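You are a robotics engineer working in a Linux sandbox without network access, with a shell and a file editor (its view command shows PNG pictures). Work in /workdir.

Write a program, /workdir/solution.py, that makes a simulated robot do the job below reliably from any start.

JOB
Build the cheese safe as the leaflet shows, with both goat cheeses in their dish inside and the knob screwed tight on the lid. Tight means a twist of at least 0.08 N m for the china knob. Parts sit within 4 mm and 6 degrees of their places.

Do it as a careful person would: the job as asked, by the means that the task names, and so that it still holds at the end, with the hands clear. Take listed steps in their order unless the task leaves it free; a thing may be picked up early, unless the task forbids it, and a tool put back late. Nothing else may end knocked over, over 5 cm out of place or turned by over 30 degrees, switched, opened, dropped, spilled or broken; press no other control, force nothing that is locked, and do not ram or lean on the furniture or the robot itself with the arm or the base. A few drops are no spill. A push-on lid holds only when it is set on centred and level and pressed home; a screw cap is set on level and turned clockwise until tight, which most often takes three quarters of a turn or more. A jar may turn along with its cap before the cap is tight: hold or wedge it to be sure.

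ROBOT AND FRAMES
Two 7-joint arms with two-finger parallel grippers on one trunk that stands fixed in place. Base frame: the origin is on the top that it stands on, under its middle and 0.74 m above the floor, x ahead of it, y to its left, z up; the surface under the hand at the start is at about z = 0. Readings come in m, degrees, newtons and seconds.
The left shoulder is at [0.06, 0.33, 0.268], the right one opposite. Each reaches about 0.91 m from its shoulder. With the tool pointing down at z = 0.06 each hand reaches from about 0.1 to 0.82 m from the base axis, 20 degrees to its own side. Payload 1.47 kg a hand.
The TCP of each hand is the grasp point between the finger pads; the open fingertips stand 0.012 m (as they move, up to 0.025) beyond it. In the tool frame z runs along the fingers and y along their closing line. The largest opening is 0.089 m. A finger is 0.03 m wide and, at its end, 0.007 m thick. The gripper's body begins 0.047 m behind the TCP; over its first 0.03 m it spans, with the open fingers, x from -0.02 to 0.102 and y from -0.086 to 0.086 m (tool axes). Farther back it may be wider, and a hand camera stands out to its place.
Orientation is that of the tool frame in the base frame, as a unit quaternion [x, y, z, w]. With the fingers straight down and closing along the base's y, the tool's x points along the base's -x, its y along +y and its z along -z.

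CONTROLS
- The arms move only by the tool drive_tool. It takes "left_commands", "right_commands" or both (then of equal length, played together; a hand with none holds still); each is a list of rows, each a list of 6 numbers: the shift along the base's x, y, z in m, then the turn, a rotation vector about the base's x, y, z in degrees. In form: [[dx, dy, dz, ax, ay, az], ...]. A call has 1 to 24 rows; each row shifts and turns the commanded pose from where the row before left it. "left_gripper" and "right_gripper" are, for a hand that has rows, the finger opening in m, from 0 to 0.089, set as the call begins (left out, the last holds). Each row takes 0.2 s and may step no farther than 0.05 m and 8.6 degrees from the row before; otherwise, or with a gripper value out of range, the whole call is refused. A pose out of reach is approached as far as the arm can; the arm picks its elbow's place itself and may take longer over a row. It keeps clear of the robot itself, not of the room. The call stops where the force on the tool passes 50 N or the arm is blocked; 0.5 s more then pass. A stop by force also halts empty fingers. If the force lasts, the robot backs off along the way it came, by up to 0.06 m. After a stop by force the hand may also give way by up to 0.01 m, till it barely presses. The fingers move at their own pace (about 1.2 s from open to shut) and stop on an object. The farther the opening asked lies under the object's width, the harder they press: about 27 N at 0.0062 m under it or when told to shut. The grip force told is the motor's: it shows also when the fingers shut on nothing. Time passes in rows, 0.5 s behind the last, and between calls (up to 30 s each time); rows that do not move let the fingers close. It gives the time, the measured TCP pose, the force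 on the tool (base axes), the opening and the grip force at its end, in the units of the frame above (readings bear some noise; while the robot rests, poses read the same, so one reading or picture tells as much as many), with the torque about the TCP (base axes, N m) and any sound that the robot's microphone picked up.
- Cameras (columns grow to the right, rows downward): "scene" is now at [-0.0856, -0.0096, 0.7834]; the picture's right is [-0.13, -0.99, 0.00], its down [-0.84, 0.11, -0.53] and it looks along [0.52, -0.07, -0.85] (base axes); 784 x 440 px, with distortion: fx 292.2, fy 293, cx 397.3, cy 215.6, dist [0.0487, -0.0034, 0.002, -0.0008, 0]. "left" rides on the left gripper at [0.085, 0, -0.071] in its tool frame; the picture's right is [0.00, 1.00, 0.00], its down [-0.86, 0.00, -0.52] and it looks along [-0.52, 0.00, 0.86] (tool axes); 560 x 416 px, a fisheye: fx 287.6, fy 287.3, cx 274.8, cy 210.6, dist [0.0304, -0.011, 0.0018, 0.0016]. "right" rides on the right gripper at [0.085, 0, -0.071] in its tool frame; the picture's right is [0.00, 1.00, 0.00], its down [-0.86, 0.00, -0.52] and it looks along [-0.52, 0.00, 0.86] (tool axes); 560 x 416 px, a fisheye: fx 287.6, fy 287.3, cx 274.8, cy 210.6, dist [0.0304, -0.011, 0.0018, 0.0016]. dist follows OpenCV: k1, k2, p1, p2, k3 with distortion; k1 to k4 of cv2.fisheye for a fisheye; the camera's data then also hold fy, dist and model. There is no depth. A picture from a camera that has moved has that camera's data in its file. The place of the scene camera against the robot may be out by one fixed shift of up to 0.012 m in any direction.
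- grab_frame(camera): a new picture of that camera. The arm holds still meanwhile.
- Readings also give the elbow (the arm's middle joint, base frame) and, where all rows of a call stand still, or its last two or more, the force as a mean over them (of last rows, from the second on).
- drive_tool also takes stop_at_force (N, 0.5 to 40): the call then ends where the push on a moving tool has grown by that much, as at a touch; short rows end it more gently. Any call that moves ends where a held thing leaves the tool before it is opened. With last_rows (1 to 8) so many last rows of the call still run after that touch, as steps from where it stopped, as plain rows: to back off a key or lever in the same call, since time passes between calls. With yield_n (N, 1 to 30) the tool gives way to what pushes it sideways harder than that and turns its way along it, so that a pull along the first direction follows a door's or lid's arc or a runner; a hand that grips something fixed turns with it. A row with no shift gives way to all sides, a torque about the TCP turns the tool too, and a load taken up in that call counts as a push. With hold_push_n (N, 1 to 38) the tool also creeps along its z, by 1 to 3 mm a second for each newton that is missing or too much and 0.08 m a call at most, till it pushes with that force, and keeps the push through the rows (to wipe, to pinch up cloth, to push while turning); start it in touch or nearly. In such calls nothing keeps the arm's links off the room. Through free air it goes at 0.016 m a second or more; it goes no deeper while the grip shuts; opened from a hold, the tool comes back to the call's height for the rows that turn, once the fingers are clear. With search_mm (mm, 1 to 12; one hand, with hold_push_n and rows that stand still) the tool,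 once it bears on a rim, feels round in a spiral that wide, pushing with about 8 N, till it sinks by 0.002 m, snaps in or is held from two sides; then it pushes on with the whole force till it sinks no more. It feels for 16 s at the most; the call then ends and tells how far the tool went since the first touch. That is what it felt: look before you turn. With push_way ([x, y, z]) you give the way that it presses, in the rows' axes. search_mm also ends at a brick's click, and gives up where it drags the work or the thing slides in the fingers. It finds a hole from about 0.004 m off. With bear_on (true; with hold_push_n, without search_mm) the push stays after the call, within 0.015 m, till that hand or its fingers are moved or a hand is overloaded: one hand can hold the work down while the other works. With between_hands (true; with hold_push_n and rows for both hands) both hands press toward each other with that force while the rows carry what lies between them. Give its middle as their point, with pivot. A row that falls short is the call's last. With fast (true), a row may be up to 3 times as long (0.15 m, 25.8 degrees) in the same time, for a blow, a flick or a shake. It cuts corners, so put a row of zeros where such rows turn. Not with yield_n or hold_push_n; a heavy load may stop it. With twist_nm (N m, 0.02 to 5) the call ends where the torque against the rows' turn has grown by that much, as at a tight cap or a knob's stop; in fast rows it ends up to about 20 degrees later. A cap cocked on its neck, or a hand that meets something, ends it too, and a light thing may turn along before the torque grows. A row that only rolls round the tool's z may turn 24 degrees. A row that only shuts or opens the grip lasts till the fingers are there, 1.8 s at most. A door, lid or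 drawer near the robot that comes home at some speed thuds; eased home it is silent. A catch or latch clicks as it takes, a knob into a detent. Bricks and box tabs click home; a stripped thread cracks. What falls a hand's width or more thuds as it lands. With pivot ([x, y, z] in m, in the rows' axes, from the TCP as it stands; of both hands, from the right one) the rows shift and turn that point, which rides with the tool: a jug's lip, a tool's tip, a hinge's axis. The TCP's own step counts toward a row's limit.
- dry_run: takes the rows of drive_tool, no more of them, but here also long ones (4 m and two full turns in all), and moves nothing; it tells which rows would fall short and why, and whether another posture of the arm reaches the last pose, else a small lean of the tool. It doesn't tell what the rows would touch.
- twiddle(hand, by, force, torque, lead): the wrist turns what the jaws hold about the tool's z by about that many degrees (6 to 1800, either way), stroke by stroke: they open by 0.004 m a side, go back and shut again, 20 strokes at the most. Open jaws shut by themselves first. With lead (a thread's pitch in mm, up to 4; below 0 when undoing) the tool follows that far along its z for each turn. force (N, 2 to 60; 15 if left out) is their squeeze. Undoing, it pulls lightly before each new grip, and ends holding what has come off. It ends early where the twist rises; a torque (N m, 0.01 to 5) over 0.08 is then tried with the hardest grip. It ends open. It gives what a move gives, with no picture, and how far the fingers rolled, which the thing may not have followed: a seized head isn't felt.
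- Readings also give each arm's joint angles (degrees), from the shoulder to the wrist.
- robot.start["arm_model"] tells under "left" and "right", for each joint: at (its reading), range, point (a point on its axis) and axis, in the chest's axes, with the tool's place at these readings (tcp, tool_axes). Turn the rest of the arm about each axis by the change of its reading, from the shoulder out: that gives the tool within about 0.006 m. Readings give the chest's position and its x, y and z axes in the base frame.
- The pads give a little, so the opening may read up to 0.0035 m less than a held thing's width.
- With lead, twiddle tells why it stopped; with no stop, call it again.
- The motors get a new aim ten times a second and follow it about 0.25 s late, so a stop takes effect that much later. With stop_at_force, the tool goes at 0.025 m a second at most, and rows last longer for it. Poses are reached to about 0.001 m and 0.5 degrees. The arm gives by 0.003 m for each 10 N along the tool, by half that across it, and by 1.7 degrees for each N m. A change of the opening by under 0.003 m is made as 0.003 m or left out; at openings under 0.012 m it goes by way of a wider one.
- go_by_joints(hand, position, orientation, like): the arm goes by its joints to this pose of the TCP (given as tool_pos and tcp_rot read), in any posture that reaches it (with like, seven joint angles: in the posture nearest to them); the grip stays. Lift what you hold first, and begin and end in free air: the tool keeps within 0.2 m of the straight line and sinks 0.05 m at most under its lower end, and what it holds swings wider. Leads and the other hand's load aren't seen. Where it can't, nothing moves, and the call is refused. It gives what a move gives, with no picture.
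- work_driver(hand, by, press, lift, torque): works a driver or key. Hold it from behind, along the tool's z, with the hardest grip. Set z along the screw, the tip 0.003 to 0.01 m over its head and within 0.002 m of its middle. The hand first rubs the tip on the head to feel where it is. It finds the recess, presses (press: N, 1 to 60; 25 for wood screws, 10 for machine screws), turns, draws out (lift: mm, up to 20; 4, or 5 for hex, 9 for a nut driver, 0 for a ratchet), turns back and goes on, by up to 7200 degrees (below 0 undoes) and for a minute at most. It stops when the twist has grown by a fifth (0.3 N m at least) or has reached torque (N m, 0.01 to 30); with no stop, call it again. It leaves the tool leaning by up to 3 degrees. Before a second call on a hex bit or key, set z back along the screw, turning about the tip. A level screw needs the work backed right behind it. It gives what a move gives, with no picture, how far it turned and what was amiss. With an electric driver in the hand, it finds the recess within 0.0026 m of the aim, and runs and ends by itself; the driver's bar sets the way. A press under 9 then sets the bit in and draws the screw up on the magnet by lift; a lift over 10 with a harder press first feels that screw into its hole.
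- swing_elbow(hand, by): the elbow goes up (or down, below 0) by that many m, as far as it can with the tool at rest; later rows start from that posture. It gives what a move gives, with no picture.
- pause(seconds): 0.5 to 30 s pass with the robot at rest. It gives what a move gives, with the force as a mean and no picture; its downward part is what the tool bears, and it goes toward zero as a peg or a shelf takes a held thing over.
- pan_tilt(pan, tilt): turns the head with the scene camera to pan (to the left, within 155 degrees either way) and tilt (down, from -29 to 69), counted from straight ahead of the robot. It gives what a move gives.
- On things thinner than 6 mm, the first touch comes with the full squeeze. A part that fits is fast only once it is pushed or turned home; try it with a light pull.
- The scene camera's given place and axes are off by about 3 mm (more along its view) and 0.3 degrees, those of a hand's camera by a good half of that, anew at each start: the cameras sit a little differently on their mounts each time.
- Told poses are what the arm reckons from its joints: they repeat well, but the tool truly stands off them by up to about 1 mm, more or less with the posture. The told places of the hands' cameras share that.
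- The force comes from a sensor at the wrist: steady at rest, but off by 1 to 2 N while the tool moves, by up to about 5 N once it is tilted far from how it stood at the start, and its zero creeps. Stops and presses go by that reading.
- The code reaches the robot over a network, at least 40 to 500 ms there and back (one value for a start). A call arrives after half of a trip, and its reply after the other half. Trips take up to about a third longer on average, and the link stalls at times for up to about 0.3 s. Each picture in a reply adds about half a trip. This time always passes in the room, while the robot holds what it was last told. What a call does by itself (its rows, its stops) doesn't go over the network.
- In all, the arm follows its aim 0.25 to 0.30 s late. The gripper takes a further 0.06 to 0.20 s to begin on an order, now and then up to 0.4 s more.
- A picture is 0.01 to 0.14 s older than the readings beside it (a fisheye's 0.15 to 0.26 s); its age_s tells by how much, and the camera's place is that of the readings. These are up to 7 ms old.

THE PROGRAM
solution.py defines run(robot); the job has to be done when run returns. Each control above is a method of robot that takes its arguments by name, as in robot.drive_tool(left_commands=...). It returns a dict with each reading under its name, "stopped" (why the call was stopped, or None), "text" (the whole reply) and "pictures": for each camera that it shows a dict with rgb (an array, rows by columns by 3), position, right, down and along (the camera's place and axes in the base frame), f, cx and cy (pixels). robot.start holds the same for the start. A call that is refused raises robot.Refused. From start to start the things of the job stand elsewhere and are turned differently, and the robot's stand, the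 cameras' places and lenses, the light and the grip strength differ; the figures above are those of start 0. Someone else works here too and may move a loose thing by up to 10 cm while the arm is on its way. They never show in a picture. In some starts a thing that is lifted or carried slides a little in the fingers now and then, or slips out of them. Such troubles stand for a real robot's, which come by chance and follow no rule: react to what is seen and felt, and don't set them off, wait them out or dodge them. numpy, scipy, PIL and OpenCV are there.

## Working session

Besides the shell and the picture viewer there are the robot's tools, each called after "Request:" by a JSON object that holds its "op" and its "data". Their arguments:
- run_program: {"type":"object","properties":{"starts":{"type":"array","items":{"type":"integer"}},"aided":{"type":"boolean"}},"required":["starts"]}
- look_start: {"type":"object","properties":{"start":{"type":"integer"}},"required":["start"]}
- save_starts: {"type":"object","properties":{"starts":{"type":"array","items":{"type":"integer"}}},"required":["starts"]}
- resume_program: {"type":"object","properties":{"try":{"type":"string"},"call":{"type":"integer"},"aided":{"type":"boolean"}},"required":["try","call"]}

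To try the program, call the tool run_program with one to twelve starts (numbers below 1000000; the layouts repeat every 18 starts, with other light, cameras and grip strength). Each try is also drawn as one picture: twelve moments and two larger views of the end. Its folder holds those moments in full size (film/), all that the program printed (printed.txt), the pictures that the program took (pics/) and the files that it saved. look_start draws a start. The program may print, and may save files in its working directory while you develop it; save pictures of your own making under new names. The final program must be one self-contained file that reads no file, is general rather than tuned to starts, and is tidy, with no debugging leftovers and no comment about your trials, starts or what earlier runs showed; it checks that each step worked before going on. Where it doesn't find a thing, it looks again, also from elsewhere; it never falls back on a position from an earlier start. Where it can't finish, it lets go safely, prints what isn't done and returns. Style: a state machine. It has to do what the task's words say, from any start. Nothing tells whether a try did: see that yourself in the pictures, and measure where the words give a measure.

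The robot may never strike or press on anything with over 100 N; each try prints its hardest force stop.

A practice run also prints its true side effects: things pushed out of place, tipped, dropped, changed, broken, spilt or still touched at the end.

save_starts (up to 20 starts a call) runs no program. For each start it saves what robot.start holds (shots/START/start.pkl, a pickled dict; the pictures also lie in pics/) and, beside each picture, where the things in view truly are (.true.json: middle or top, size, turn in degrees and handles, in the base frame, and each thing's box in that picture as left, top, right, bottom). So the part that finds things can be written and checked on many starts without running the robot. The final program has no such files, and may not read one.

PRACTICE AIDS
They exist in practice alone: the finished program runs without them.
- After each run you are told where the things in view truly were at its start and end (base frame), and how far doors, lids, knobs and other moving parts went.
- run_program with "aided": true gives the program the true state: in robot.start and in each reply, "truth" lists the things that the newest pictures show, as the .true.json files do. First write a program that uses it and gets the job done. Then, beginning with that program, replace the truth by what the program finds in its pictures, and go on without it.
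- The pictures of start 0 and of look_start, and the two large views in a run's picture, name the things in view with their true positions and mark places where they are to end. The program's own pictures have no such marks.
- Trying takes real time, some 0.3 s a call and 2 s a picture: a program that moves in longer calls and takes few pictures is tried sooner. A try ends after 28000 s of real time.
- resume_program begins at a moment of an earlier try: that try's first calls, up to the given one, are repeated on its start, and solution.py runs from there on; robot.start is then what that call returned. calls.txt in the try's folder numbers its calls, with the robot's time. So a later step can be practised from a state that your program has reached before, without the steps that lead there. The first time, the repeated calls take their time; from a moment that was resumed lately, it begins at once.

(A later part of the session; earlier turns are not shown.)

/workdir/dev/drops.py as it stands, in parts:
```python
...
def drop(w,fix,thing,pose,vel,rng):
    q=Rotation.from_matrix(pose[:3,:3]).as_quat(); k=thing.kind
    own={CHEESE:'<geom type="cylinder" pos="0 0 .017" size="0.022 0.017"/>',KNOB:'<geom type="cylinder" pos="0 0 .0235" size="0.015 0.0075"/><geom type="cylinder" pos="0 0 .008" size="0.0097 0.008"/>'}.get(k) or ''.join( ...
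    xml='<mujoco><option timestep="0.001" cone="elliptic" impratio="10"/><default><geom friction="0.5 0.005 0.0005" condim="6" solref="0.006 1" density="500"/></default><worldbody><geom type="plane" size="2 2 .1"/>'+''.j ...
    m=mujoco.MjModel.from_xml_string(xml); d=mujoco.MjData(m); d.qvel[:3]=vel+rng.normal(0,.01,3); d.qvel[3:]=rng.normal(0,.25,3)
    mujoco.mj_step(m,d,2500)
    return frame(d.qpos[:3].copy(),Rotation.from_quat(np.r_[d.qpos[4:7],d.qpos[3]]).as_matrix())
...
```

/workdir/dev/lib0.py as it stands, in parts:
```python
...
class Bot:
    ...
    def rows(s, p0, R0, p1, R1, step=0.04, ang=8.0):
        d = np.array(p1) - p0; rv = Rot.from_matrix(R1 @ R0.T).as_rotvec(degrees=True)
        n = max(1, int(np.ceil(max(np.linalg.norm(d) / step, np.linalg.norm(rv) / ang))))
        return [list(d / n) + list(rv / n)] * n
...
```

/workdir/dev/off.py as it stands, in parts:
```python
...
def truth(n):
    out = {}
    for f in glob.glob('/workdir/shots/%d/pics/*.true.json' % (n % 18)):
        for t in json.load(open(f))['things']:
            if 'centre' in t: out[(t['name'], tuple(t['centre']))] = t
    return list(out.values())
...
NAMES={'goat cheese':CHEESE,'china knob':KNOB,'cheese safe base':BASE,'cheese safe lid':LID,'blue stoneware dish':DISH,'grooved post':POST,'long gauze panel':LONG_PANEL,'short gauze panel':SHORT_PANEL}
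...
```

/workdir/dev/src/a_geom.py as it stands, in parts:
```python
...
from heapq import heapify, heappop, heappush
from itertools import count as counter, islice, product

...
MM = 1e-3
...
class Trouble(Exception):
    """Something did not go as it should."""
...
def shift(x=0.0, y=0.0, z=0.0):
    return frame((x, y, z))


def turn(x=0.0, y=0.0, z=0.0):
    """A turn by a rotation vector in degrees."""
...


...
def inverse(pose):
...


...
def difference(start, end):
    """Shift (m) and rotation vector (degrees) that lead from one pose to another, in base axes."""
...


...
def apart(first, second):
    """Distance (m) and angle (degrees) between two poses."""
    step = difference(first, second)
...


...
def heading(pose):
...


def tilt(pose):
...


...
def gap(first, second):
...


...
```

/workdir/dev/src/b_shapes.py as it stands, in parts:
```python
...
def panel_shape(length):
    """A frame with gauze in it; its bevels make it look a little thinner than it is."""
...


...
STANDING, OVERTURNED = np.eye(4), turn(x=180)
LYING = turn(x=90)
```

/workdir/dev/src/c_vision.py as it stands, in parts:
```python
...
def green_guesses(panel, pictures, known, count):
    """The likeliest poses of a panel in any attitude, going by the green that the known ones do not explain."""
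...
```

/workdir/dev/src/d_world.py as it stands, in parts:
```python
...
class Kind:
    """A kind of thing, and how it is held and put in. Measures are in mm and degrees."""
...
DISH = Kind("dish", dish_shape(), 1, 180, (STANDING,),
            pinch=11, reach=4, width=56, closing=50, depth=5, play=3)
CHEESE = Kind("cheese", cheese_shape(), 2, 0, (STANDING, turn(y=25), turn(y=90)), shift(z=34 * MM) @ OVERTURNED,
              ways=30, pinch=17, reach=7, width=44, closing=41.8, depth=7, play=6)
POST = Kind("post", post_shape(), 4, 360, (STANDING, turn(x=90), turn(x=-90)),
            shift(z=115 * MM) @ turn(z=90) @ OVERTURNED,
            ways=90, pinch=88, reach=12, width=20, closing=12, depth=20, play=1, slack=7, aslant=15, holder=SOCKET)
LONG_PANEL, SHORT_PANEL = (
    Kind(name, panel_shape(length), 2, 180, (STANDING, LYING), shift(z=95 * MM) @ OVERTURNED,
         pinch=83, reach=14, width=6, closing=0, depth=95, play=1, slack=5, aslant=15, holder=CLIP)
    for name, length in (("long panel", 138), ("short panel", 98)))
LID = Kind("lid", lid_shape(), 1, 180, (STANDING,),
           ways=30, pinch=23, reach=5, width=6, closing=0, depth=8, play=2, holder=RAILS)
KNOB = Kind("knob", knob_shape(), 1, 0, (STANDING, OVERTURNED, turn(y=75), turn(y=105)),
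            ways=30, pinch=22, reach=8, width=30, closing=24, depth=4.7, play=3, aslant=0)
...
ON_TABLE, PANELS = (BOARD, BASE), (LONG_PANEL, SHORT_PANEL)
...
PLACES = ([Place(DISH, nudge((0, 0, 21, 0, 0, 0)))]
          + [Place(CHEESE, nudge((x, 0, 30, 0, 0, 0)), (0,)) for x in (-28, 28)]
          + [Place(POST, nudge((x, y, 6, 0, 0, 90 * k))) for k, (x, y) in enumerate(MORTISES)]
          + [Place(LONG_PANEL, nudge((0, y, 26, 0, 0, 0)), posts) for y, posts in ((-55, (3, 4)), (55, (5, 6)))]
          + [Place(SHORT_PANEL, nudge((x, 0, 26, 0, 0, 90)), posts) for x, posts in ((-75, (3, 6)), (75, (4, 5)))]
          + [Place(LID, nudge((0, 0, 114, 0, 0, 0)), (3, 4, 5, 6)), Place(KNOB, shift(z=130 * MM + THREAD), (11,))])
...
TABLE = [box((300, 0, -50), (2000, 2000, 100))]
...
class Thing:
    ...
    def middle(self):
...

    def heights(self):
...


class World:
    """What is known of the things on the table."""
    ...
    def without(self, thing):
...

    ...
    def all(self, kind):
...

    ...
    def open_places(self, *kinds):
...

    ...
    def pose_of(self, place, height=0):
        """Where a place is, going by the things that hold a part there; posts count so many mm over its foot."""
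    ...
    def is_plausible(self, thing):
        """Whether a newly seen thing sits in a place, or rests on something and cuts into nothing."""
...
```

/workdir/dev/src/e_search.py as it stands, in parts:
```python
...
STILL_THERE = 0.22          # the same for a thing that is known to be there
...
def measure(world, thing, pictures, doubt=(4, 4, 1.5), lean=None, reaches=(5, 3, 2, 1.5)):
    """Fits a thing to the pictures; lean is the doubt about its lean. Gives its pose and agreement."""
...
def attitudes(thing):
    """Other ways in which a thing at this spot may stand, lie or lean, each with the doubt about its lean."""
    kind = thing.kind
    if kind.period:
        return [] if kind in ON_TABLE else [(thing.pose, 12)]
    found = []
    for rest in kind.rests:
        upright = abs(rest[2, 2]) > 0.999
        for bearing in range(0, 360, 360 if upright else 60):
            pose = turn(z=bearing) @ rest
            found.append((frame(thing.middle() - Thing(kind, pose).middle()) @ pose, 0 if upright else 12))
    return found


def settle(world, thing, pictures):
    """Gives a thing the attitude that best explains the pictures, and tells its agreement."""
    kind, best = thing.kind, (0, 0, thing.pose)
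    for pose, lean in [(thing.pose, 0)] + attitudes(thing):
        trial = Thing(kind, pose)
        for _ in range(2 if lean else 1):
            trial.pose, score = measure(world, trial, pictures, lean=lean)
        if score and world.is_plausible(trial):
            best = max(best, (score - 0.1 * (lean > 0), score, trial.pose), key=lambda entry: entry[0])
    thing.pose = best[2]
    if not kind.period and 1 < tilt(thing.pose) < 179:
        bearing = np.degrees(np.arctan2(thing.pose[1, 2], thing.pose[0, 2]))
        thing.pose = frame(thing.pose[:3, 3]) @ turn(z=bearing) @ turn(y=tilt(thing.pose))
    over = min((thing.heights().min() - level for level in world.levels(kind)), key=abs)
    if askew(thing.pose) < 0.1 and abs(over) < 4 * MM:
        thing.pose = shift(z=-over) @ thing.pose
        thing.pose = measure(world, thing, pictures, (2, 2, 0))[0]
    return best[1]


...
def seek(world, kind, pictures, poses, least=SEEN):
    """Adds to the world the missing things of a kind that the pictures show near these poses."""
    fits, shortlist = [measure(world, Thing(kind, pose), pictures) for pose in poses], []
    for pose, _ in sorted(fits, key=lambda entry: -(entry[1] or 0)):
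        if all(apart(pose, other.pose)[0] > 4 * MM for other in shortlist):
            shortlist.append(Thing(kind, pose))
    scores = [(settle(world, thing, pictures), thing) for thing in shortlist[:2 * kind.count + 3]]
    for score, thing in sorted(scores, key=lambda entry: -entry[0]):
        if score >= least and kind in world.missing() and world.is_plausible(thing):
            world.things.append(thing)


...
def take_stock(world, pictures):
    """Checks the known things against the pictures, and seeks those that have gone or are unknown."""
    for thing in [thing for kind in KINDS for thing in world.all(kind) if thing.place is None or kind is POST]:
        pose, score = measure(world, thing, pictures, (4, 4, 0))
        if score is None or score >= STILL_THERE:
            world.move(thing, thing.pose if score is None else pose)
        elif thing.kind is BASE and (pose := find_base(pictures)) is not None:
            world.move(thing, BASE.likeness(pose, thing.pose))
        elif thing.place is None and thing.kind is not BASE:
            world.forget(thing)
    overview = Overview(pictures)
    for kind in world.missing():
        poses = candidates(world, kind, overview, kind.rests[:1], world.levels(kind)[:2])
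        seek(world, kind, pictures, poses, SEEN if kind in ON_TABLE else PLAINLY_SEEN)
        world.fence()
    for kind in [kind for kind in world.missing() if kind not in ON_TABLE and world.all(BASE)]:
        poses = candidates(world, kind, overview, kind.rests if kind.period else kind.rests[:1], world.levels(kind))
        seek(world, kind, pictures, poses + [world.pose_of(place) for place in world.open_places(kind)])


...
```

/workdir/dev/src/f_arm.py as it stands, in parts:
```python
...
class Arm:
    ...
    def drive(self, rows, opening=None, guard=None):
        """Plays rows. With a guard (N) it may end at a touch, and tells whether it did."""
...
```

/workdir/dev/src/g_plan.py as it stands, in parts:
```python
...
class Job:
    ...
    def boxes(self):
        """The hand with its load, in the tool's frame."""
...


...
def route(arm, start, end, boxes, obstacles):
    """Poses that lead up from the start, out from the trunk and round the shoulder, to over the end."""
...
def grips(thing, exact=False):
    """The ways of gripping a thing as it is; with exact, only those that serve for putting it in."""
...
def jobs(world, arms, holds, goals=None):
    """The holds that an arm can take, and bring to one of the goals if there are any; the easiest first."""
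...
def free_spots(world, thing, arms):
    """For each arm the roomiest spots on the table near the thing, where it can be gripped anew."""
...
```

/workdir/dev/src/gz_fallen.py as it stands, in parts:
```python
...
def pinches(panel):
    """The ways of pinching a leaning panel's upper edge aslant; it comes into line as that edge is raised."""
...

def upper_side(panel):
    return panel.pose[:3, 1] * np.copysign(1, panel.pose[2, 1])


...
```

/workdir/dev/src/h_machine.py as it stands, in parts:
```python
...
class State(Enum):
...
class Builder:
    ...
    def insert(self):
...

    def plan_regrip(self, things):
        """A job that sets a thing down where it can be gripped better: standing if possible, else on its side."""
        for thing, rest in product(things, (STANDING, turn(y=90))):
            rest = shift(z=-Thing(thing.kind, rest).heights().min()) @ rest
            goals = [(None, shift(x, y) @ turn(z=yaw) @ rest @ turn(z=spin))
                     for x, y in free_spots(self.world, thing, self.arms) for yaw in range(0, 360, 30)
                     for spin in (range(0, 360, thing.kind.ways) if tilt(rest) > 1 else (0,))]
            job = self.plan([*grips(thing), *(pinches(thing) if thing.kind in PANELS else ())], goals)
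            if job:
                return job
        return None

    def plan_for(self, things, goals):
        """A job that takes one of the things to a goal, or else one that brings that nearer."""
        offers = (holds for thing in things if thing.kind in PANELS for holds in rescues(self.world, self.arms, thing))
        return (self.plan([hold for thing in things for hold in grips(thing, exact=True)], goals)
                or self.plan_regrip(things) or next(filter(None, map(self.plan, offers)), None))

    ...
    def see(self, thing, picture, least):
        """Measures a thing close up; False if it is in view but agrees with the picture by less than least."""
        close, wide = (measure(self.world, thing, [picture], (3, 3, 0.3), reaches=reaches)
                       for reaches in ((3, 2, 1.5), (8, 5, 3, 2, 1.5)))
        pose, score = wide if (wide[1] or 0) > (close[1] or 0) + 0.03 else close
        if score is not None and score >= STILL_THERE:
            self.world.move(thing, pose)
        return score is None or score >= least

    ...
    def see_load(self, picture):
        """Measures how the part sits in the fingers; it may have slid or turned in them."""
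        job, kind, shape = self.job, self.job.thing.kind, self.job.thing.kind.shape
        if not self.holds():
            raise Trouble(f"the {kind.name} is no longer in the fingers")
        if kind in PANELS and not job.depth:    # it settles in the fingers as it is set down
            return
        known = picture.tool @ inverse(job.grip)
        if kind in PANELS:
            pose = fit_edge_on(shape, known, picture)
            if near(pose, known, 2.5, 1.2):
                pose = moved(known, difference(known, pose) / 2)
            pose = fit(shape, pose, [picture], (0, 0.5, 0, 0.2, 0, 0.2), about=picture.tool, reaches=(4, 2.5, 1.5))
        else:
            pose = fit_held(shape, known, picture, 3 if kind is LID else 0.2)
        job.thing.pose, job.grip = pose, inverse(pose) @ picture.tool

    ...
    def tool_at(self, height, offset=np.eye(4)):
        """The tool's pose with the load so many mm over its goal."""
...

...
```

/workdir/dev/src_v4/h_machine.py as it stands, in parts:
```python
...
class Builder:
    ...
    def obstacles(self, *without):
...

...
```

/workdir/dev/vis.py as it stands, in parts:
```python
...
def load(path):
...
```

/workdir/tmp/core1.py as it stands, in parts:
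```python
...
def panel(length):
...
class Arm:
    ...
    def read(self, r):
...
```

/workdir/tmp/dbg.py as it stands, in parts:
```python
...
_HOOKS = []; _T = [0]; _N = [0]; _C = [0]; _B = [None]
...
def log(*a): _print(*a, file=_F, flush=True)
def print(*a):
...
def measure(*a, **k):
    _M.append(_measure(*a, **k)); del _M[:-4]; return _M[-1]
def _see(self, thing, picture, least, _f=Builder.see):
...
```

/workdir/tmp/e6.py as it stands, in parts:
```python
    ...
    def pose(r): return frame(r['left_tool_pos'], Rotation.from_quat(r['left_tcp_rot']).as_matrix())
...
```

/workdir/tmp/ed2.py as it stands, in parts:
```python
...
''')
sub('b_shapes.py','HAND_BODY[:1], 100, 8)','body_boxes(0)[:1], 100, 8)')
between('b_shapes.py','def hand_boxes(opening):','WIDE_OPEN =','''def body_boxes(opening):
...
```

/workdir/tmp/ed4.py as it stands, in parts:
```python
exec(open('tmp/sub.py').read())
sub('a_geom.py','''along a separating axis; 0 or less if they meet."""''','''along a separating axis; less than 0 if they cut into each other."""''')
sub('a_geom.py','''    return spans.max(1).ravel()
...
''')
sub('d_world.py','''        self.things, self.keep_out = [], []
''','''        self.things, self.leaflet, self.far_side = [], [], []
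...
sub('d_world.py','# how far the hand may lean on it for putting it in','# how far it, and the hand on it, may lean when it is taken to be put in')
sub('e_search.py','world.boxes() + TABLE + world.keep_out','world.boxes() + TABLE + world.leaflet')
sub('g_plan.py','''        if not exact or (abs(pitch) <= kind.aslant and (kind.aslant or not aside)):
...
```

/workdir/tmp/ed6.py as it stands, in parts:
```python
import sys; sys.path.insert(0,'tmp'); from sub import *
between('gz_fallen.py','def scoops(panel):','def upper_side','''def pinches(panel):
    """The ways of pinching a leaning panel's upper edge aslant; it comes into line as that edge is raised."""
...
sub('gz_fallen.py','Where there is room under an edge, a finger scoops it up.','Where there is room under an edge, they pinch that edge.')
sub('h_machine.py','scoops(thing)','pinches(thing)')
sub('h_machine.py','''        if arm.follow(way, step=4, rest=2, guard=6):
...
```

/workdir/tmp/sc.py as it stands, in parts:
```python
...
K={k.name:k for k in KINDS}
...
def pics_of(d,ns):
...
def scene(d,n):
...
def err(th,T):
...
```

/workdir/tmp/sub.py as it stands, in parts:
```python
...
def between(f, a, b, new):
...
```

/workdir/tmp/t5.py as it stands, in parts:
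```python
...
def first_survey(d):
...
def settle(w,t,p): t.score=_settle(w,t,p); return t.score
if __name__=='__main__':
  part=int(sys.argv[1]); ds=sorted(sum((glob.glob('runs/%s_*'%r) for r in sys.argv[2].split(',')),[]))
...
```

View /workdir/tmp/m.png

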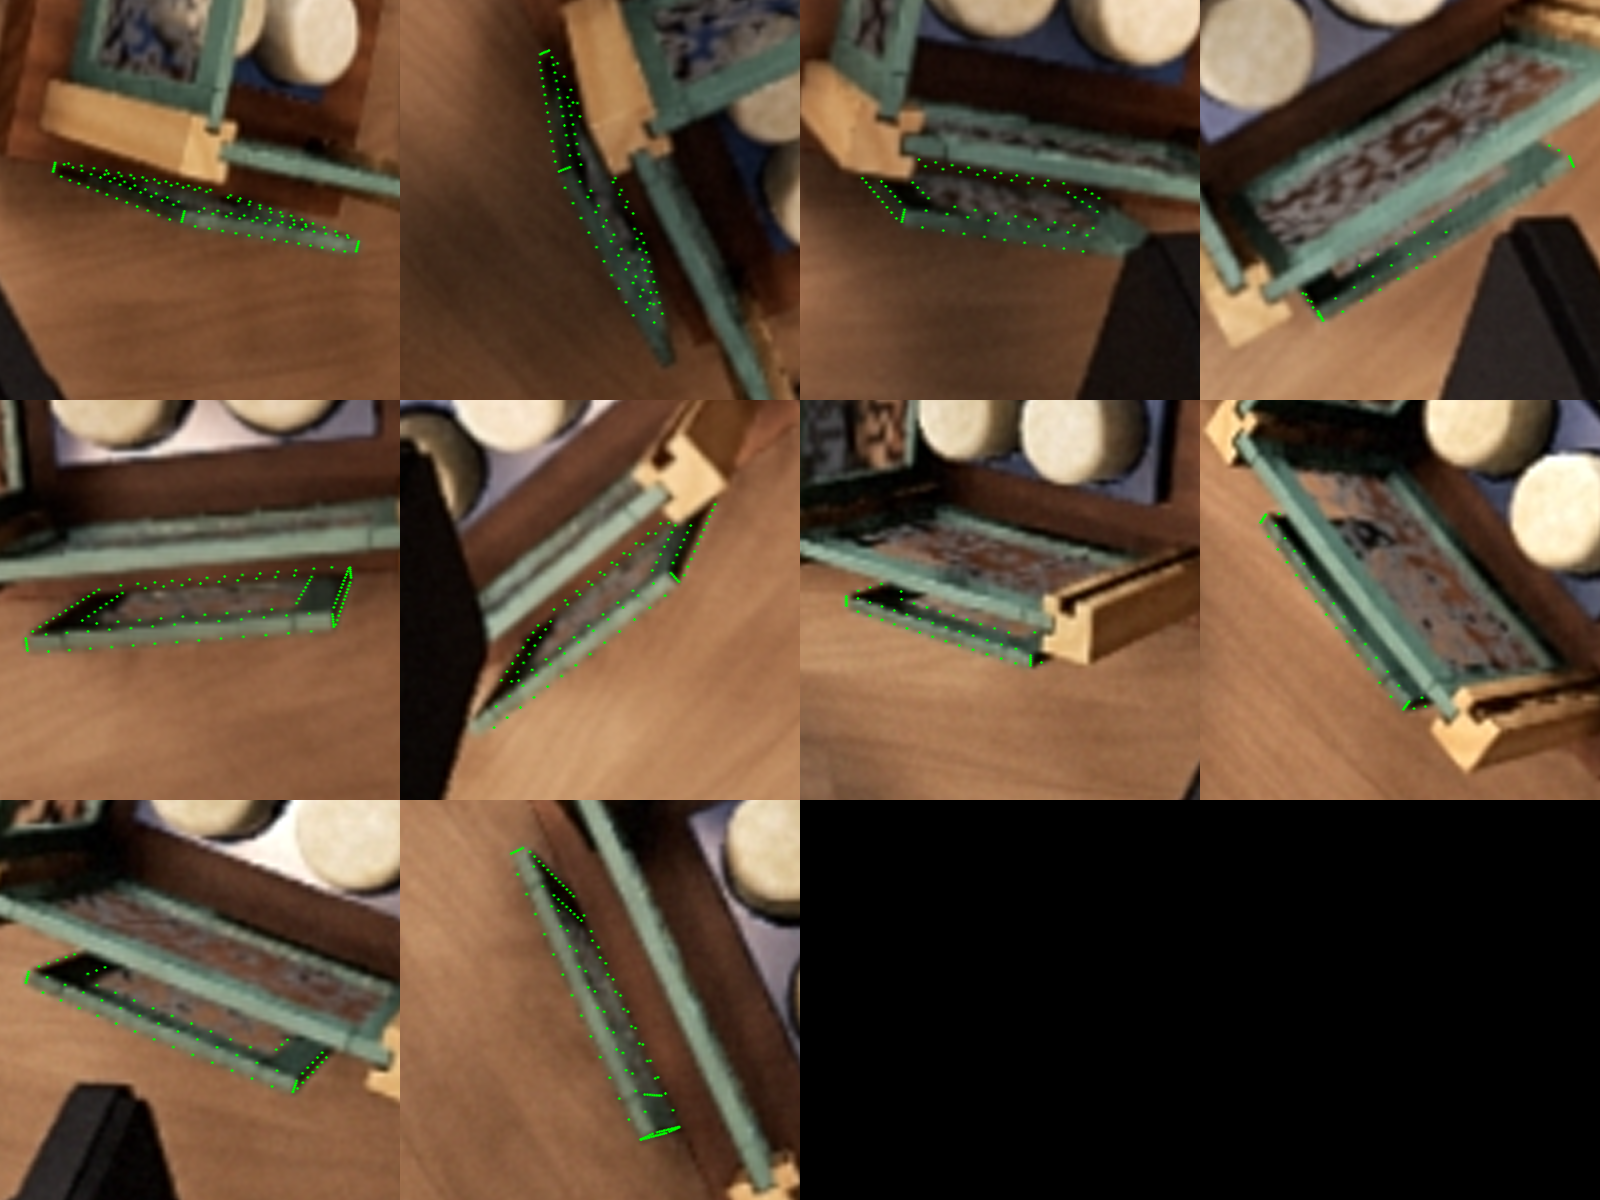

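```bash
cd /workdir && python - <<'E'
import sys; sys.path.insert(0,'/workdir/tmp'); from sub import *
sub('e_search.py','''        return [] if kind in ON_TABLE else [(thing.pose, 12)]
''','''        return [(thing.pose, 12)] * (kind not in ON_TABLE) + [(thing.pose @ ON_END, 0)] * (kind is SHORT_PANEL)
''')
sub('b_shapes.py','LYING = turn(x=90)\n','LYING, ON_END = turn(x=90), shift(z=47.5 * MM) @ turn(y=90) @ shift(z=-47.5 * MM)\n')
sub('e_search.py','''        seek(world, kind, pictures, poses + [world.pose_of(place) for place in world.open_places(kind)])
''','''        if kind in PANELS:
            known = [(thing.kind.shape, thing.pose) for thing in world.things if thing.kind in PANELS]
            poses += green_guesses(kind.shape, pictures, known, 4)
            poses = [pose @ shift(y=aside * MM) for pose in poses for aside in (-4, 0, 4)]
        seek(world, kind, pictures, poses + [world.pose_of(place) for place in world.open_places(kind)])
''')
sub('d_world.py','Kind(name, panel_shape(length), 2, 180, (STANDING, LYING),','Kind(name, panel_shape(length), 2, 180, (STANDING, ON_END),')
E
cat > tmp/g2.py <<'E'
exec(open('tmp/sc.py').read())
_settle=settle
def settle(w,t,p): t.score=_settle(w,t,p); return t.score
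for d,n in [('036_start62',42),('036_start62',54),('036_start62',66),('036_start62',78),('033_start62',51),('033_start62',12),('034_start62',31),('036_start62',12)]:
    w,P,T=scene('runs/'+d,n); w.things=[t for t in w.things if t.kind is not SHORT_PANEL or t.place]
    t0=time.time(); take_stock(w,P); print(d,n,'%.1fs'%(time.time()-t0),[(err(t,T),round(t.score,2)) for t in w.things if hasattr(t,'score')])
E
cat > tmp/g4.py <<'E'
exec(open('tmp/sc.py').read())
for d in sorted(glob.glob('runs/026_*'))+['runs/034_start62']:
    S=pickle.load(open(d+'/states.pkl','rb')); out=[]
    for n in [int(m) for m in re.findall(r'see short panel #(\d+)',open(d+'/log.txt').read())]:
        w=World(); w.things=[Thing(K[a],p,pl) for a,p,pl in S[n][3]]; P=pics_of(d,[n])
        th=min(w.all(SHORT_PANEL),key=lambda t:np.abs(t.pose-S[n][4][1]).sum())
        if th.place: continue
        a=measure(w,th,P,(3,3,.3),reaches=(8,5,3,2,1.5))[1]; th.pose=th.pose@ON_END
        if abs(th.pose[2,1])<.1: th.pose=shift(z=.0015)@th.pose
        b=measure(w,th,P,(3,3,.3),reaches=(8,5,3,2,1.5))[1]; out.append('%d/%d'%(100*(a or 0),100*(b or 0)))
    print(d,' '.join(out))
E
export OMP_NUM_THREADS=1; python tmp/g2.py > tmp/a.txt 2>&1 & python tmp/g4.py; wait; cat tmp/a.txt
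```

```text
runs/026_start61 68/51 63/65 65/67 72/49 57/57 63/60
runs/026_start62 61/46 64/50 59/59 70/53 54/48 60/62
runs/026_start63 65/65 52/57 54/51 66/62 57/57 54/48
runs/026_start64 81/57 76/66 73/65 58/59 50/49 51/41
runs/026_start65 67/64 62/64 57/41 54/45 52/56 58/42
runs/026_start66 55/51 66/56 71/42 45/47 60/56 73/49
runs/026_start67 72/66 48/47 58/47 71/66 59/59 57/43
runs/026_start68 71/56 60/62 60/46 70/63 56/59 64/42
runs/034_start62 86/63 80/57 74/55 5/8 59/30 54/39 60/41 53/23 54/27 52/19 44/33 54/32 54/18
036_start62 42 29.8s []
036_start62 54 27.1s [('e1.0 t0/0', np.float64(0.53))]
036_start62 66 26.4s [('e0.9 t0/0', np.float64(0.56))]
036_start62 78 28.7s []
033_start62 51 25.4s [('e1.2 t89/90', np.float64(0.7))]
033_start62 12 28.7s [('e0.7 t71/72', np.float64(0.6))]
034_start62 31 27.6s [('e0.3 t89/90', np.float64(0.58))]
036_start62 12 27.3s [('e1.0 t87/90', np.float64(0.62))]
```

```bash
cd /workdir && cat > tmp/g5.py <<'E'
exec(open('tmp/sc.py').read())
_settle=settle; _m=measure
def settle(w,t,p):
    e=err(t,T); t.score=_settle(w,t,p); print('  settle',e,'->',err(t,T),round(t.score,2),w.is_plausible(t)); return t.score
def measure(w,t,*a,**k):
    r=_m(w,t,*a,**k)
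    if t.kind is SHORT_PANEL and float(err(t,T).split()[0][1:])<25: print('m',err(t,T),'->',err(Thing(t.kind,r[0]),T),round(r[1] or 0,2),k.get('lean'),w.is_plausible(Thing(t.kind,r[0])),round(1000*gap(Thing(t.kind,r[0]).boxes(),w.boxes()+TABLE),1))
    return r
w,P,T=scene('runs/036_start62',42); w.things=[t for t in w.things if t.kind is not SHORT_PANEL or t.place]; take_stock(w,P)
E
python tmp/g5.py | head -90
```

```text
m e3.0 t0/0 -> e3.5 t0/0 0.28 None False -6.3
m e3.5 t0/0 -> e3.7 t0/0 0.28 0 False -6.1
m e3.5 t0/0 -> e4.0 t1/0 0.27 12 False -8.2
m e4.0 t1/0 -> e4.4 t2/0 0.26 12 False -9.4
m e3.5 t89/0 -> e6.6 t89/0 0.28 0 False -7.4
m e3.4 t0/0 -> e2.9 t0/0 0.31 None False -6.3
  settle e3.5 t0/0 -> e2.9 t0/0 0 False
  settle e217.4 t0/0 -> e217.6 t0/0 0.13 True
  settle e210.7 t0/0 -> e210.6 t0/0 0 False
m e7.0 t0/0 -> e7.5 t0/0 0.21 None False -11.4
m e3.0 t0/0 -> e3.5 t0/0 0.28 None False -6.3
m e1.2 t0/0 -> e0.9 t0/0 0.5 None True -0.3
m e2.9 t0/0 -> e0.8 t0/0 0.58 None False -5.3
m e1.4 t0/0 -> e1.1 t0/0 0.4 None False -5.4
m e5.3 t0/0 -> e0.6 t0/0 0.68 None False -5.3
m e16.0 t0/0 -> e15.5 t0/0 0.18 None False -12.9
m e15.3 t0/0 -> e15.5 t0/0 0.34 None False -12.5
m e15.6 t0/0 -> e12.6 t0/0 0.58 None False -12.8
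m e16.5 t0/0 -> e12.7 t0/0 0.29 None False -9.2
m e17.0 t0/0 -> e12.9 t0/0 0.32 None False -10.8
m e18.5 t0/0 -> e15.5 t0/0 0.21 None False -10.8
m e6.0 t90/0 -> e6.2 t89/0 0.28 None False -5.9
m e3.0 t90/0 -> e1.8 t89/0 0.47 None True -3.2
m e3.8 t90/0 -> e2.1 t89/0 0.47 None True -3.6
m e4.0 t90/0 -> e1.7 t89/0 0.47 None False -5.4
m e3.6 t90/0 -> e2.7 t89/0 0.45 None False -4.8
m e6.5 t90/0 -> e4.1 t89/0 0.36 None False -5.7
m e18.4 t90/0 -> e18.0 t89/0 0.27 None False -11.6
m e17.4 t90/0 -> e17.0 t89/0 0.39 None False -11.3
m e17.2 t90/0 -> e17.1 t89/0 0.34 None False -6.9
m e18.4 t90/0 -> e18.0 t89/0 0.29 None False -9.5
m e19.1 t90/0 -> e18.1 t89/0 0.29 None False -11.3
m e20.6 t90/0 -> e18.8 t89/0 0.27 None False -12.8
m e13.9 t84/0 -> e7.4 t86/0 0.34 None True -1.5
m e11.6 t84/0 -> e10.8 t86/0 0.29 None False 5.3
m e10.3 t84/0 -> e5.7 t82/0 0.32 None True -2.0
m e11.6 t82/0 -> e7.1 t87/0 0.36 None True -2.7
m e8.5 t82/0 -> e5.5 t85/0 0.3 None True -2.1
m e6.6 t82/0 -> e4.0 t82/0 0.34 None True -3.8
m e15.1 t10/0 -> e8.7 t9/0 0.29 None True 1.8
m e16.1 t10/0 -> e14.2 t10/0 0.29 None False 6.3
m e17.9 t10/0 -> e13.8 t11/0 0.25 None False 7.1
m e22.0 t12/0 -> e18.8 t9/0 0.27 None True 2.2
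m e22.8 t12/0 -> e20.3 t11/0 0.27 None False 6.6
m e24.2 t12/0 -> e17.8 t9/0 0.23 None False 8.3
m e0.6 t0/0 -> e0.6 t0/0 0.68 0 False -5.3
m e0.6 t0/0 -> e0.5 t0/0 0.68 12 False -5.1
m e0.5 t0/0 -> e0.5 t0/0 0.68 12 False -5.2
m e0.6 t89/0 -> e0.8 t89/0 0.36 0 False -5.0
m e0.3 t0/0 -> e0.4 t0/0 0.69 None False -5.3
  settle e0.6 t0/0 -> e0.4 t0/0 0 False
m e12.6 t0/0 -> e13.1 t0/0 0.16 0 False -12.4
m e12.6 t0/0 -> e12.0 t0/0 0.68 12 False -12.5
m e12.0 t0/0 -> e12.5 t0/0 0.59 12 False -12.5
m e12.6 t89/0 -> e11.2 t89/0 0.51 0 False -12.8
m e12.6 t0/0 -> e12.5 t0/0 0.57 None False -12.9
  settle e12.6 t0/0 -> e12.5 t0/0 0 False
  settle e124.5 t89/0 -> e124.5 t89/0 0 False
  settle e123.2 t0/0 -> e123.1 t0/0 0 False
  settle e46.0 t0/0 -> e45.8 t0/0 0 False
  settle e75.6 t89/0 -> e75.8 t89/0 0 False
  settle e111.4 t89/0 -> e111.6 t89/0 0 False
```

```bash
cd /workdir && python - <<'E'
import sys; sys.path.insert(0,'/workdir/tmp'); from sub import *
sub('e_search.py','''    for pose, _ in sorted(fits, key=lambda entry: -(entry[1] or 0)):
''','''    for pose, _ in sorted(fits, key=lambda entry: -(entry[1] or 0) * (1 + world.is_plausible(Thing(kind, entry[0])))):
''')
E
export OMP_NUM_THREADS=1; python tmp/g2.py > tmp/a.txt 2>&1 & python tmp/t5.py 0 025 | cut -c1-200; wait; cat tmp/a.txt
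```

```text
55 board: 55 53 base: 67 lid: 71 dish: 70 long : 51 51(e2) short: 45 44 post: 62 62(e3)(y4) 51(y3) 50 chees: 89(t18/18) 88 knob: 72 | again 0.43 short false [] 42s  True [-0.11 -0.05  0.06] True [-0.2
57 board: 74 62 base: 74 lid: 68 dish: 67 long : 60 57 short: 57 50 post: 71 69 64 62 chees: 81(t3/0) 77 knob: 71 | again 0.50 short false [] 43s  True [-0.15  0.12  0.06] True [ 0.06 -0.01 -0.09]
59 board: 64 54 base: 50 lid: 63 dish: 71 long : 51 48 short: 52(e10)(t3/0) 47 post: 65 62 61 58 chees: 81 76(e2)(t26/26) knob: 78 | again 0.47 short false [] 43s  True [ 0.01 -0.26 -0.13] True [ 0.  
036_start62 42 28.3s [('e1.0 t0/0', np.float64(0.5))]
036_start62 54 28.4s [('e1.0 t0/0', np.float64(0.53))]
036_start62 66 27.6s [('e0.9 t0/0', np.float64(0.56))]
036_start62 78 29.0s [('e1.0 t0/0', np.float64(0.51))]
033_start62 51 24.7s [('e1.2 t89/90', np.float64(0.7))]
033_start62 12 28.6s [('e0.7 t71/72', np.float64(0.6))]
034_start62 31 27.3s [('e0.3 t89/90', np.float64(0.58))]
036_start62 12 27.1s [('e1.0 t87/90', np.float64(0.62))]
```

```bash
cd /workdir && cat > tmp/g6.py <<'E'
sys_argv=__import__('sys').argv; src=open('tmp/t5.py').read(); exec(src[:src.index("if __name__")])
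n,pics,info=first_survey(sys_argv[1]); T=truth(n); _m=measure; name=sys_argv[2]
def measure(w,t,*a,**k):
    r=_m(w,t,*a,**k)
    if name in t.kind.name:
        e=lambda p: min((Thing(t.kind,p).middle()-x['centre'] for x in T if NAMES.get(x['name']) is t.kind),key=np.linalg.norm)*1000
        if np.linalg.norm(e(r[0]))<30: print(e(t.pose).round(1),'->',e(r[0]).round(1),'h%d t%d'%(heading(r[0]),tilt(r[0])),round(r[1] or 0,2),k.get('lean'))
    return r
w=World(); take_stock(w,pics)
E
python tmp/g6.py runs/025_start59 short; python tmp/g6.py runs/025_start58 post | head -60
```

```text
[1.  0.  0.5] -> [0.3 0.3 0.7] h89 t0 0.46 None
[0.  2.  0.5] -> [0.4 0.1 0.4] h89 t0 0.48 None
[ -1.  -16.    0.5] -> [  0.  -12.3  -1. ] h87 t0 0.32 None
[ 2.   2.  -9.5] -> [ 1.   0.3 -1.8] h89 t0 0.43 None
[-1.   4.  -9.5] -> [ 0.6  1.5 -3.4] h89 t0 0.34 None
[  1.  -12.   -9.5] -> [ 0.8 -7.1 -7.2] h88 t0 0.31 None
[0.4 0.1 0.4] -> [0.4 0.1 0.3] h89 t0 0.48 0
[0.4 0.1 0.4] -> [0.4 0.1 0.3] h89 t0 0.48 12
[0.4 0.1 0.3] -> [0.4 0.1 0.3] h89 t0 0.48 12
[0.4 0.1 0.4] -> [-0.2 -0.9  0.2] h107 t89 0.38 0
[0.4 0.1 0.5] -> [0.4 0.1 0.5] h89 t0 0.47 None
[0.3 0.3 0.7] -> [0.3 0.3 0.8] h89 t0 0.46 0
[0.3 0.3 0.7] -> [1.6 0.5 0.9] h89 t1 0.47 12
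[1.6 0.5 0.9] -> [2.3 1.1 0.6] h90 t2 0.55 12
[0.3 0.3 0.7] -> [ 0.3 -0.8  0.7] h34 t89 0.38 0
[0.3 0.3 0.5] -> [0.3 0.3 0.5] h89 t0 0.46 None
[ 0.6  1.5 -3.4] -> [0.4 0.4 0.1] h89 t0 0.46 0
[ 0.6  1.5 -3.4] -> [1.5 0.5 0.8] h89 t1 0.46 12
[1.5 0.5 0.8] -> [2.3 1.1 0.6] h90 t2 0.55 12
[ 0.6  1.5 -3.4] -> [ 0.5 -0.2 -2.7] h14 t89 0.36 0
[0.4 0.4 0.5] -> [0.3 0.3 0.5] h89 t0 0.46 None
[  0.  -12.3  -1. ] -> [ 0.5 -7.6 -2.8] h88 t0 0.38 0
[  0.  -12.3  -1. ] -> [  2.2 -10.5   0. ] h89 t3 0.49 12
[  2.2 -10.5   0. ] -> [  2.5 -10.5   0.2] h90 t3 0.53 12
[  0.  -12.3  -1. ] -> [ 0.4 -9.  -1.9] h33 t89 0.41 0
[-1.   2.  -0.5] -> [-0.6  1.3 -1.9] h-89 t0 0.64 None
[-1.  -2.  -0.5] -> [-0.4  1.  -1.2] h0 t0 0.63 None
[-1.   2.  -0.5] -> [-0.3  1.1 -1.4] h0 t0 0.63 None
[ -5.    4.  -10.5] -> [-3.1  0.6 -5.3] h-82 t0 0.38 None
[ -3.    0.  -10.5] -> [ -4.    2.6 -10.2] h105 t0 0.38 None
[ -3.    6.  -10.5] -> [-2.   5.  -6.1] h0 t0 0.41 None
[-0.6  1.3 -1.9] -> [-0.6  1.5 -2.1] h-90 t0 0.65 0
[-0.6  1.3 -1.9] -> [-0.7  1.9 -1.9] h-91 t0 0.66 12
[-0.7  1.9 -1.9] -> [-0.7  1.9 -1.9] h-91 t0 0.66 12
[-0.6  1.5 -0.5] -> [-0.5  1.3 -0.5] h-90 t0 0.6 None
[-0.4  1.  -1.2] -> [-0.4  1.  -1.3] h0 t0 0.63 0
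[-0.4  1.  -1.2] -> [-0.3  1.2 -1.2] h0 t0 0.66 12
[-0.3  1.2 -1.2] -> [-0.3  1.2 -1.2] h0 t0 0.66 12
[-0.4  1.  -0.5] -> [-0.3  1.  -0.5] h0 t0 0.6 None
[-0.3  1.1 -1.4] -> [-0.3  1.1 -1.5] h0 t0 0.63 0
[-0.3  1.1 -1.4] -> [-0.2  1.1 -1.7] h0 t0 0.63 12
[-0.2  1.1 -1.7] -> [-0.2  1.1 -1.7] h-1 t0 0.63 12
[-0.3  1.1 -0.5] -> [-0.2  1.  -0.5] h-1 t0 0.61 None
[-3.1  0.6 -5.3] -> [-2.5  0.6 -2.8] h-82 t0 0.48 0
[-3.1  0.6 -5.3] -> [-3.5  0.6 -1.3] h-83 t2 0.52 12
[-3.5  0.6 -1.3] -> [-3.4  0.6 -1.2] h-84 t2 0.52 12
[-2.5  0.6 -0.5] -> [-0.8  0.7 -0.5] h-86 t0 0.59 None
[-2.   5.  -6.1] -> [-1.9  3.7 -4.7] h0 t0 0.39 0
[-2.   5.  -6.1] -> [-2.6  3.2 -4.8] h2 t1 0.43 12
[-2.6  3.2 -4.8] -> [-2.7  2.  -1.3] h1 t2 0.52 12
[ -4.    2.6 -10.2] -> [-3.3  3.2 -9.1] h-161 t0 0.34 0
[ -4.    2.6 -10.2] -> [-3.1  3.1 -7.5] h-72 t0 0.31 12
[-3.1  3.1 -7.5] -> [-2.9  3.3 -5.2] h-70 t0 0.39 12
[  7.  -16.   15.5] -> [  6.8 -18.6  14.4] h0 t0 0.41 None
[19.  12.  15.5] -> [19.7  9.7 15.3] h105 t0 0.31 None
[  6.8 -18.6  14.4] -> [  6.6 -18.5  14.2] h-1 t0 0.38 0
[  6.8 -18.6  14.4] -> [  6.5 -18.4  14. ] h-1 t0 0.37 12
[  6.5 -18.4  14. ] -> [  6.5 -18.3  14.1] h-1 t0 0.36 12
[  6.6 -18.5  15.5] -> [  6.6 -18.5  15.5] h-2 t0 0.37 None
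[19.7  9.7 15.3] -> [19.7  9.7 15.3] h106 t0 0.31 0
[19.7  9.7 15.3] -> [20.2  9.5 15.3] h106 t1 0.31 12
[20.2  9.5 15.3] -> [20.5  9.4 16.4] h106 t1 0.33 12
[19.7  9.7 15.5] -> [19.7  9.7 15.5] h106 t0 0.31 None
```

```bash
cd /workdir && cat > tmp/g4.py <<'E'
exec(open('tmp/sc.py').read())
for d in sorted(glob.glob('runs/026_*'))[:4]:
    S=pickle.load(open(d+'/states.pkl','rb')); out=[]
    for n in [int(m) for m in re.findall(r'JOB.*panel.*\n.*see \w+ panel #(\d+)',open(d+'/log.txt').read())]:
        w=World(); w.things=[Thing(K[a],p,pl) for a,p,pl in S[n][3]]; P=pics_of(d,[n])
        th=min(w.things,key=lambda t:np.abs(t.pose-S[n][4][1]).sum())
        p0,a=measure(w,th,P,(3,3,.3),reaches=(8,5,3,2,1.5)); s='%d:'%(a*100)
        for dx in (-10,-5,5,10):
            th.pose=p0@shift(dx*MM); p,b=measure(w,th,P,(3,3,.3),reaches=(8,5,3,2,1.5)); s+=' %d(%d)'%(100*(b or 0),round((inverse(p0)@p)[0,3]*1000))
        out.append(s)
    print(d,' | '.join(out))
E
python tmp/g4.py
```

```text
runs/026_start61 67: 24(-8) 33(-6) 67(0) 43(9) | 75: 31(-12) 27(-6) 75(0) 45(9) | 68: 46(-12) 46(-4) 70(0) 42(13) | 72: 40(-13) 34(-4) 72(0) 41(12)
runs/026_start62 79: 42(-9) 45(-8) 48(6) 44(10) | 79: 54(-9) 80(0) 53(6) 42(10) | 61: 39(-12) 37(-7) 62(0) 41(13) | 70: 48(-12) 44(-4) 70(0) 43(13)
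runs/026_start63 52: 26(-11) 53(0) 52(0) 41(9) | 62: 30(-12) 63(0) 63(0) 42(8) | 65: 44(-13) 45(-5) 66(0) 44(12) | 66: 39(-12) 48(-5) 66(0) 43(12)
runs/026_start64 69: 30(-9) 69(0) 69(0) 49(12) | 62: 21(-9) 63(0) 64(0) 45(12) | 81: 45(-12) 82(0) 82(0) 39(12) | 58: 40(-12) 38(-7) 58(0) 43(12)
```

```bash
cd /workdir && python - <<'E'
import sys; sys.path.insert(0,'/workdir/tmp'); from sub import *
between('h_machine.py','''        close, wide = (measure(self.world''','''        if score is not None and score >= STILL_THERE''','''        wide, others = (8, 5, 3, 2, 1.5), self.world.without(thing)
        trials = [(0, (3, 2, 1.5), 0), (0, wide, 0.03)]
        if thing.kind in PANELS and thing.place is None:
            trials += [(along, wide, 0.08) for along in (-10, -5, 5, 10)]
        fits = [(*measure(others, replace(thing, pose=thing.pose @ shift(along * MM)), [picture], (3, 3, 0.3),
                          reaches=reaches), handicap) for along, reaches, handicap in trials]
        pose, score, _ = max(fits, key=lambda entry: (entry[1] or 0) - entry[2])
''')
sub('e_search.py','''    kind, best = thing.kind, (0, 0, thing.pose)
''','''    kind, best, agreed = thing.kind, (-1, thing.pose), 0
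''')
sub('e_search.py','''            best = max(best, (score - 0.1 * (lean > 0), score, trial.pose), key=lambda entry: entry[0])
    thing.pose = best[2]
''','''            best = max(best, (score - 0.1 * (lean > 0), trial.pose), key=lambda entry: entry[0])
            agreed = max(agreed, score)
    thing.pose = best[1]
''')
sub('e_search.py','    return best[1]\n','    return agreed\n')
s=open('/workdir/tmp/dbg.py').read(); s=s.replace("del _M[:-4]","del _M[:-6]"); open('/workdir/tmp/dbg.py','w').write(s)
E
cat > tmp/drop.py <<'E'

# ---- practice harness: lets parts go on the way, to try the recovery
def _harness(b, robot):
    rng = np.random.default_rng(int(abs(sum(robot.start['left_joint angles'])) * 10)); _CAP[0] = _HCAP
    plan = _HPLAN(rng); skipped = set(); w = b.world; b.MOST_TROUBLES = 40; b.MOST_JOBS = 70
    log('PLAN', [(k.name, v) for k, v in plan.items()])
    carry, survey, count = b.carry, b.survey, {}
    def dropping():
        j, a = b.job, b.job.arm; k = j.thing.kind
        if j.place is not None:
            count[k] = count.get(k, -1) + 1
            if count[k] in plan.get(k, ()):
                path = route(a, a.aim, b.tool_at(j.depth + 25), j.boxes(), w.obstacles(j.thing)); rows = []
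                for s, e in zip([a.aim, *path], path):
                    d, t = apart(s, e); c = int(np.ceil(max(d / .025, t / 8.4) - 1e-3)); rows += [difference(s, e) / max(c, 1)] * c
                n = int(len(rows) * rng.random() ** 1.3)
                if n: a.drive(rows[:n])
                print('DROP', k.name, n, 'of', len(rows), (a.pose[:3, 3] * 1000).round())
                with suppress(Slipped): a.drive((rows[n:n + 3] + [a.STILL] * 3), k.width + 20)
                raise Trouble('practice drop')
        return carry()
    def surveying():
        if b.idle_surveys >= 2 and w.open_places() and PLACES[w.open_places()[0]].kind in (*PANELS, CHEESE):
            k = PLACES[w.open_places()[0]].kind; skipped.update(w.open_places(k)); print('SKIP', k.name); b.idle_surveys = 0; return State.CHOOSE
        if b.idle_surveys >= 2: return State.FINISH
        return survey()
    f = World.open_places
    World.open_places = lambda self, *kinds: [p for p in f(self, *kinds) if p not in skipped]
    b.carry, b.survey = dropping, surveying
_HOOKS.append(_harness)
_HCAP = 3700
def _HPLAN(rng):
    plan = {POST: (int(rng.integers(4)),), LONG_PANEL: (1,), SHORT_PANEL: (1,)}
    for k in ((CHEESE, LID), (KNOB,), (LID,), (DISH, KNOB), (CHEESE, KNOB))[rng.integers(5)]: plan[k] = (int(k is CHEESE),)
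    return plan
E
dev/build.sh tmp/dbg.py tmp/drop.py; export OMP_NUM_THREADS=1; python dev/offplan.py 0 > tmp/a.txt 2>&1 & python tmp/t5.py 1 025 | cut -c1-200; wait; cut -c1-150 tmp/a.txt
```

```text
2053 solution.py
56 board: 60 51 base: 52 lid: 56(e2) dish: 43 long : 55 53 short: 56 56 post: 60 55 54 53 chees: 63 62 knob: 53 | again 0.44 dish false [] 41s  True [-0.18  0.04  0.11] True [ 0.21 -0.12 -0.01]
58 board: 61 40 base: 67 lid: 58 dish: 61 long : 59 52 short: 56 53 post: 66 66 63 38(e25)(y87) chees: 82 78 knob: 81 | again 0.37 post false [] 55s  True [-0.19 -0.19 -0.03] True [ 0.17 -0.07  0.11]
60 board: 68 49 base: 55 lid: 74 dish: 66 long : 59 57 short: 51 50 post: 64 61 58 57 chees: 79 69 knob: 79 | again 0.50 short false [] 41s  True [-0.2   0.12  0.09] True [-0.15  0.06 -0.21]
0 Dr Cr Cr Pl Pr Pl Pr Ll Ll Sr Sr Lr Kl 8s
2 Dr Cr Cr(14,14,y193) Pl Pl Pl Pl Ll Ll Sl Sl Lr Kl 11s
4 Dl Cr(14,14,y183) Cr(29,29,y181) Pl Pr Pr(14,14,y101) Pl(14,14,y197) Ll Ll Sl Sl Lr Kl 13s
6 Dr Cr Cr(14,14,y165) Pl Pl Pr Pr(14,14,y105) Ll Ll Sr Sl Lr Kl 11s
8 Dr Cr(25,0,y167) Cr(29,29,y184) Pl Pl Pl Pl Ll Ll Sl Sl Lr Kl 13s
10 Dr Cr Cr Pl Pl Pr Pl(14,14,y281) Ll Ll Sr Sl Lr Kr(59,29,y265)* Kr(14,14,y174)* Kr(14,14,y174)* Kr(14,14,y174)* Kr(14,14,y174)* Kr(14,14,y174)* Kr(
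12 Dr Cr(47,29,y116) Cr(28,29,y162) Pl Pl Pl(14,14,y200) Pl(14,14,y181) Ll Ll Sl Sl Lr Kr(29,29,y151)* Kr 19s
14 Dr Cr Cr(29,29,y166) Pl Pl(14,14,y180) Pl(14,14,y160) Pl(14,14,y199) Ll Ll Sl Sl Lr Kr 14s
16 Dr Cr Cr Pl Pl Pr Pl(14,14,y193) Ll Ll Sl Sr Lr Kl 10s
```

```bash
cd /workdir && python - <<'E'
import sys; sys.path.insert(0,'/workdir/tmp'); from sub import *
between('h_machine.py','    def plan_regrip(self, things):','    def plan_for','''    def plan_regrip(self, thing):
        """A job that stands a thing up where it can be gripped better, or lays it where that can be done next."""
        spots, holds = free_spots(self.world, thing, self.arms), all_holds(thing)
        upright, sideways = (set_downs(thing.kind, spots, rest) for rest in (STANDING, turn(y=90)))
        if job := self.plan(holds, upright):
            return job
        for _ in range(12):
            job = self.plan(holds, sideways)
            if job is None or any(jobs(self.world.without(thing), self.arms, all_holds(replace(thing, pose=job.goal)), upright)):
                return job
            sideways = [goal for goal in sideways if not np.allclose(goal[1][:, 2:], job.goal[:, 2:], atol=1e-3)]
        return None

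''')
sub('h_machine.py','''                or self.plan_regrip(things) or next(filter(None, map(self.plan, offers)), None))''',
'''                or next(filter(None, chain(map(self.plan_regrip, things), map(self.plan, offers))), None))''')
sub('a_geom.py','from itertools import count as counter','from itertools import chain, count as counter')
p='/workdir/dev/src/g_plan.py'; s=open(p).read().rstrip('\n')+'''


def set_downs(kind, spots, rest):
    """The goals at which a thing rests like this on one of the spots."""
    rest = shift(z=-Thing(kind, rest).heights().min()) @ rest
    spins = range(0, 360, kind.ways) if tilt(rest) > 1 else (0,)
    return [(None, shift(x, y) @ turn(z=yaw) @ rest @ turn(z=spin))
            for (x, y), yaw, spin in product(spots, range(0, 360, 30), spins)]


'''; open(p,'w').write(s)
sub('gz_fallen.py','''def upper_side(panel):''','''def all_holds(thing):
    return [*grips(thing), *(pinches(thing) if thing.kind in PANELS else ())]


def upper_side(panel):''')
E
export OMP_NUM_THREADS=1; python dev/offplan.py 0 > tmp/a.txt 2>&1 & python dev/offplan.py 1 | cut -c1-170; wait; cut -c1-170 tmp/a.txt
```

```text
1 Dr Cr Cr(25,29,y151)* Cr Pl Pl Pl(14,14,y199) Pl(14,14,y180) Ll Ll Sl Sl Lr Kl 18s
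3 Dr Cr Cl(29,29,y145) Pl Pl Pl Pl Ll Ll Sl Sl Lr Kr 14s
5 Dr Cr Cr(25,0,y192) Pl Pl Pl Pl Ll Ll Sl Sl Lr Kl 10s
7 Dr Cr Cr(29,29,y183) Pl Pl(14,14,y176) Pr Pl(14,14,y16) Ll Ll Sl Sl Lr Kr(29,29,y166)* Kr 13s
9 Dl Cr Cr(14,14,y169) Pr Pr Pr(14,14,y101) Pl(14,14,y197) Ll Ll Sl Sl Lr Kl(29,29,y141)* Kl 15s
11 Dr Cr Cr(14,14,y193) Pl Pl Pl Pl Ll Ll Sl Sl Lr Kl 11s
13 Dr Cr Cr(15,29,y183) Pl Pl Pl Pl Ll Ll Sl Sl Lr Kr 11s
15 Dr Cr Cr(14,14,y182) Pl Pl Pl(14,14,y200) Pl(14,14,y180) Ll Ll Sl Sl Lr Kr(29,29,y168)* Kr 13s
17 Dr Cr Cr(14,14,y192) Pl Pr Pr Pl Ll Ll Sl Sr Lr Kl 10s
0 Dr Cr Cr Pl Pr Pl Pr Ll Ll Sr Sr Lr Kl 8s
2 Dr Cr Cr(14,14,y193) Pl Pl Pl Pl Ll Ll Sl Sl Lr Kl 11s
4 Dl Cr(14,14,y183) Cr(29,29,y181) Pl Pr Pr(14,14,y101) Pl(14,14,y197) Ll Ll Sl Sl Lr Kl 13s
6 Dr Cr Cr(14,14,y165) Pl Pl Pr Pr(14,14,y105) Ll Ll Sr Sl Lr Kl 11s
8 Dr Cr(25,0,y167) Cr(29,29,y184) Pl Pl Pl Pl Ll Ll Sl Sl Lr Kl 14s
10 Dr Cr Cr Pl Pl Pr Pl(14,14,y281) Ll Ll Sr Sl Lr Kr(29,59,y200)* Kl(59,29,y187)* Kr 69s
12 Dr Cr(47,29,y116) Cr(28,29,y162) Pl Pl Pl(14,14,y200) Pl(14,14,y181) Ll Ll Sl Sl Lr Kr(29,29,y151)* Kr 18s
14 Dr Cr Cr(29,29,y166) Pl Pl(14,14,y180) Pl(14,14,y160) Pl(14,14,y199) Ll Ll Sl Sl Lr Kr 13s
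16 Dr Cr Cr Pl Pl Pr Pl(14,14,y193) Ll Ll Sl Sr Lr Kl 10s
```

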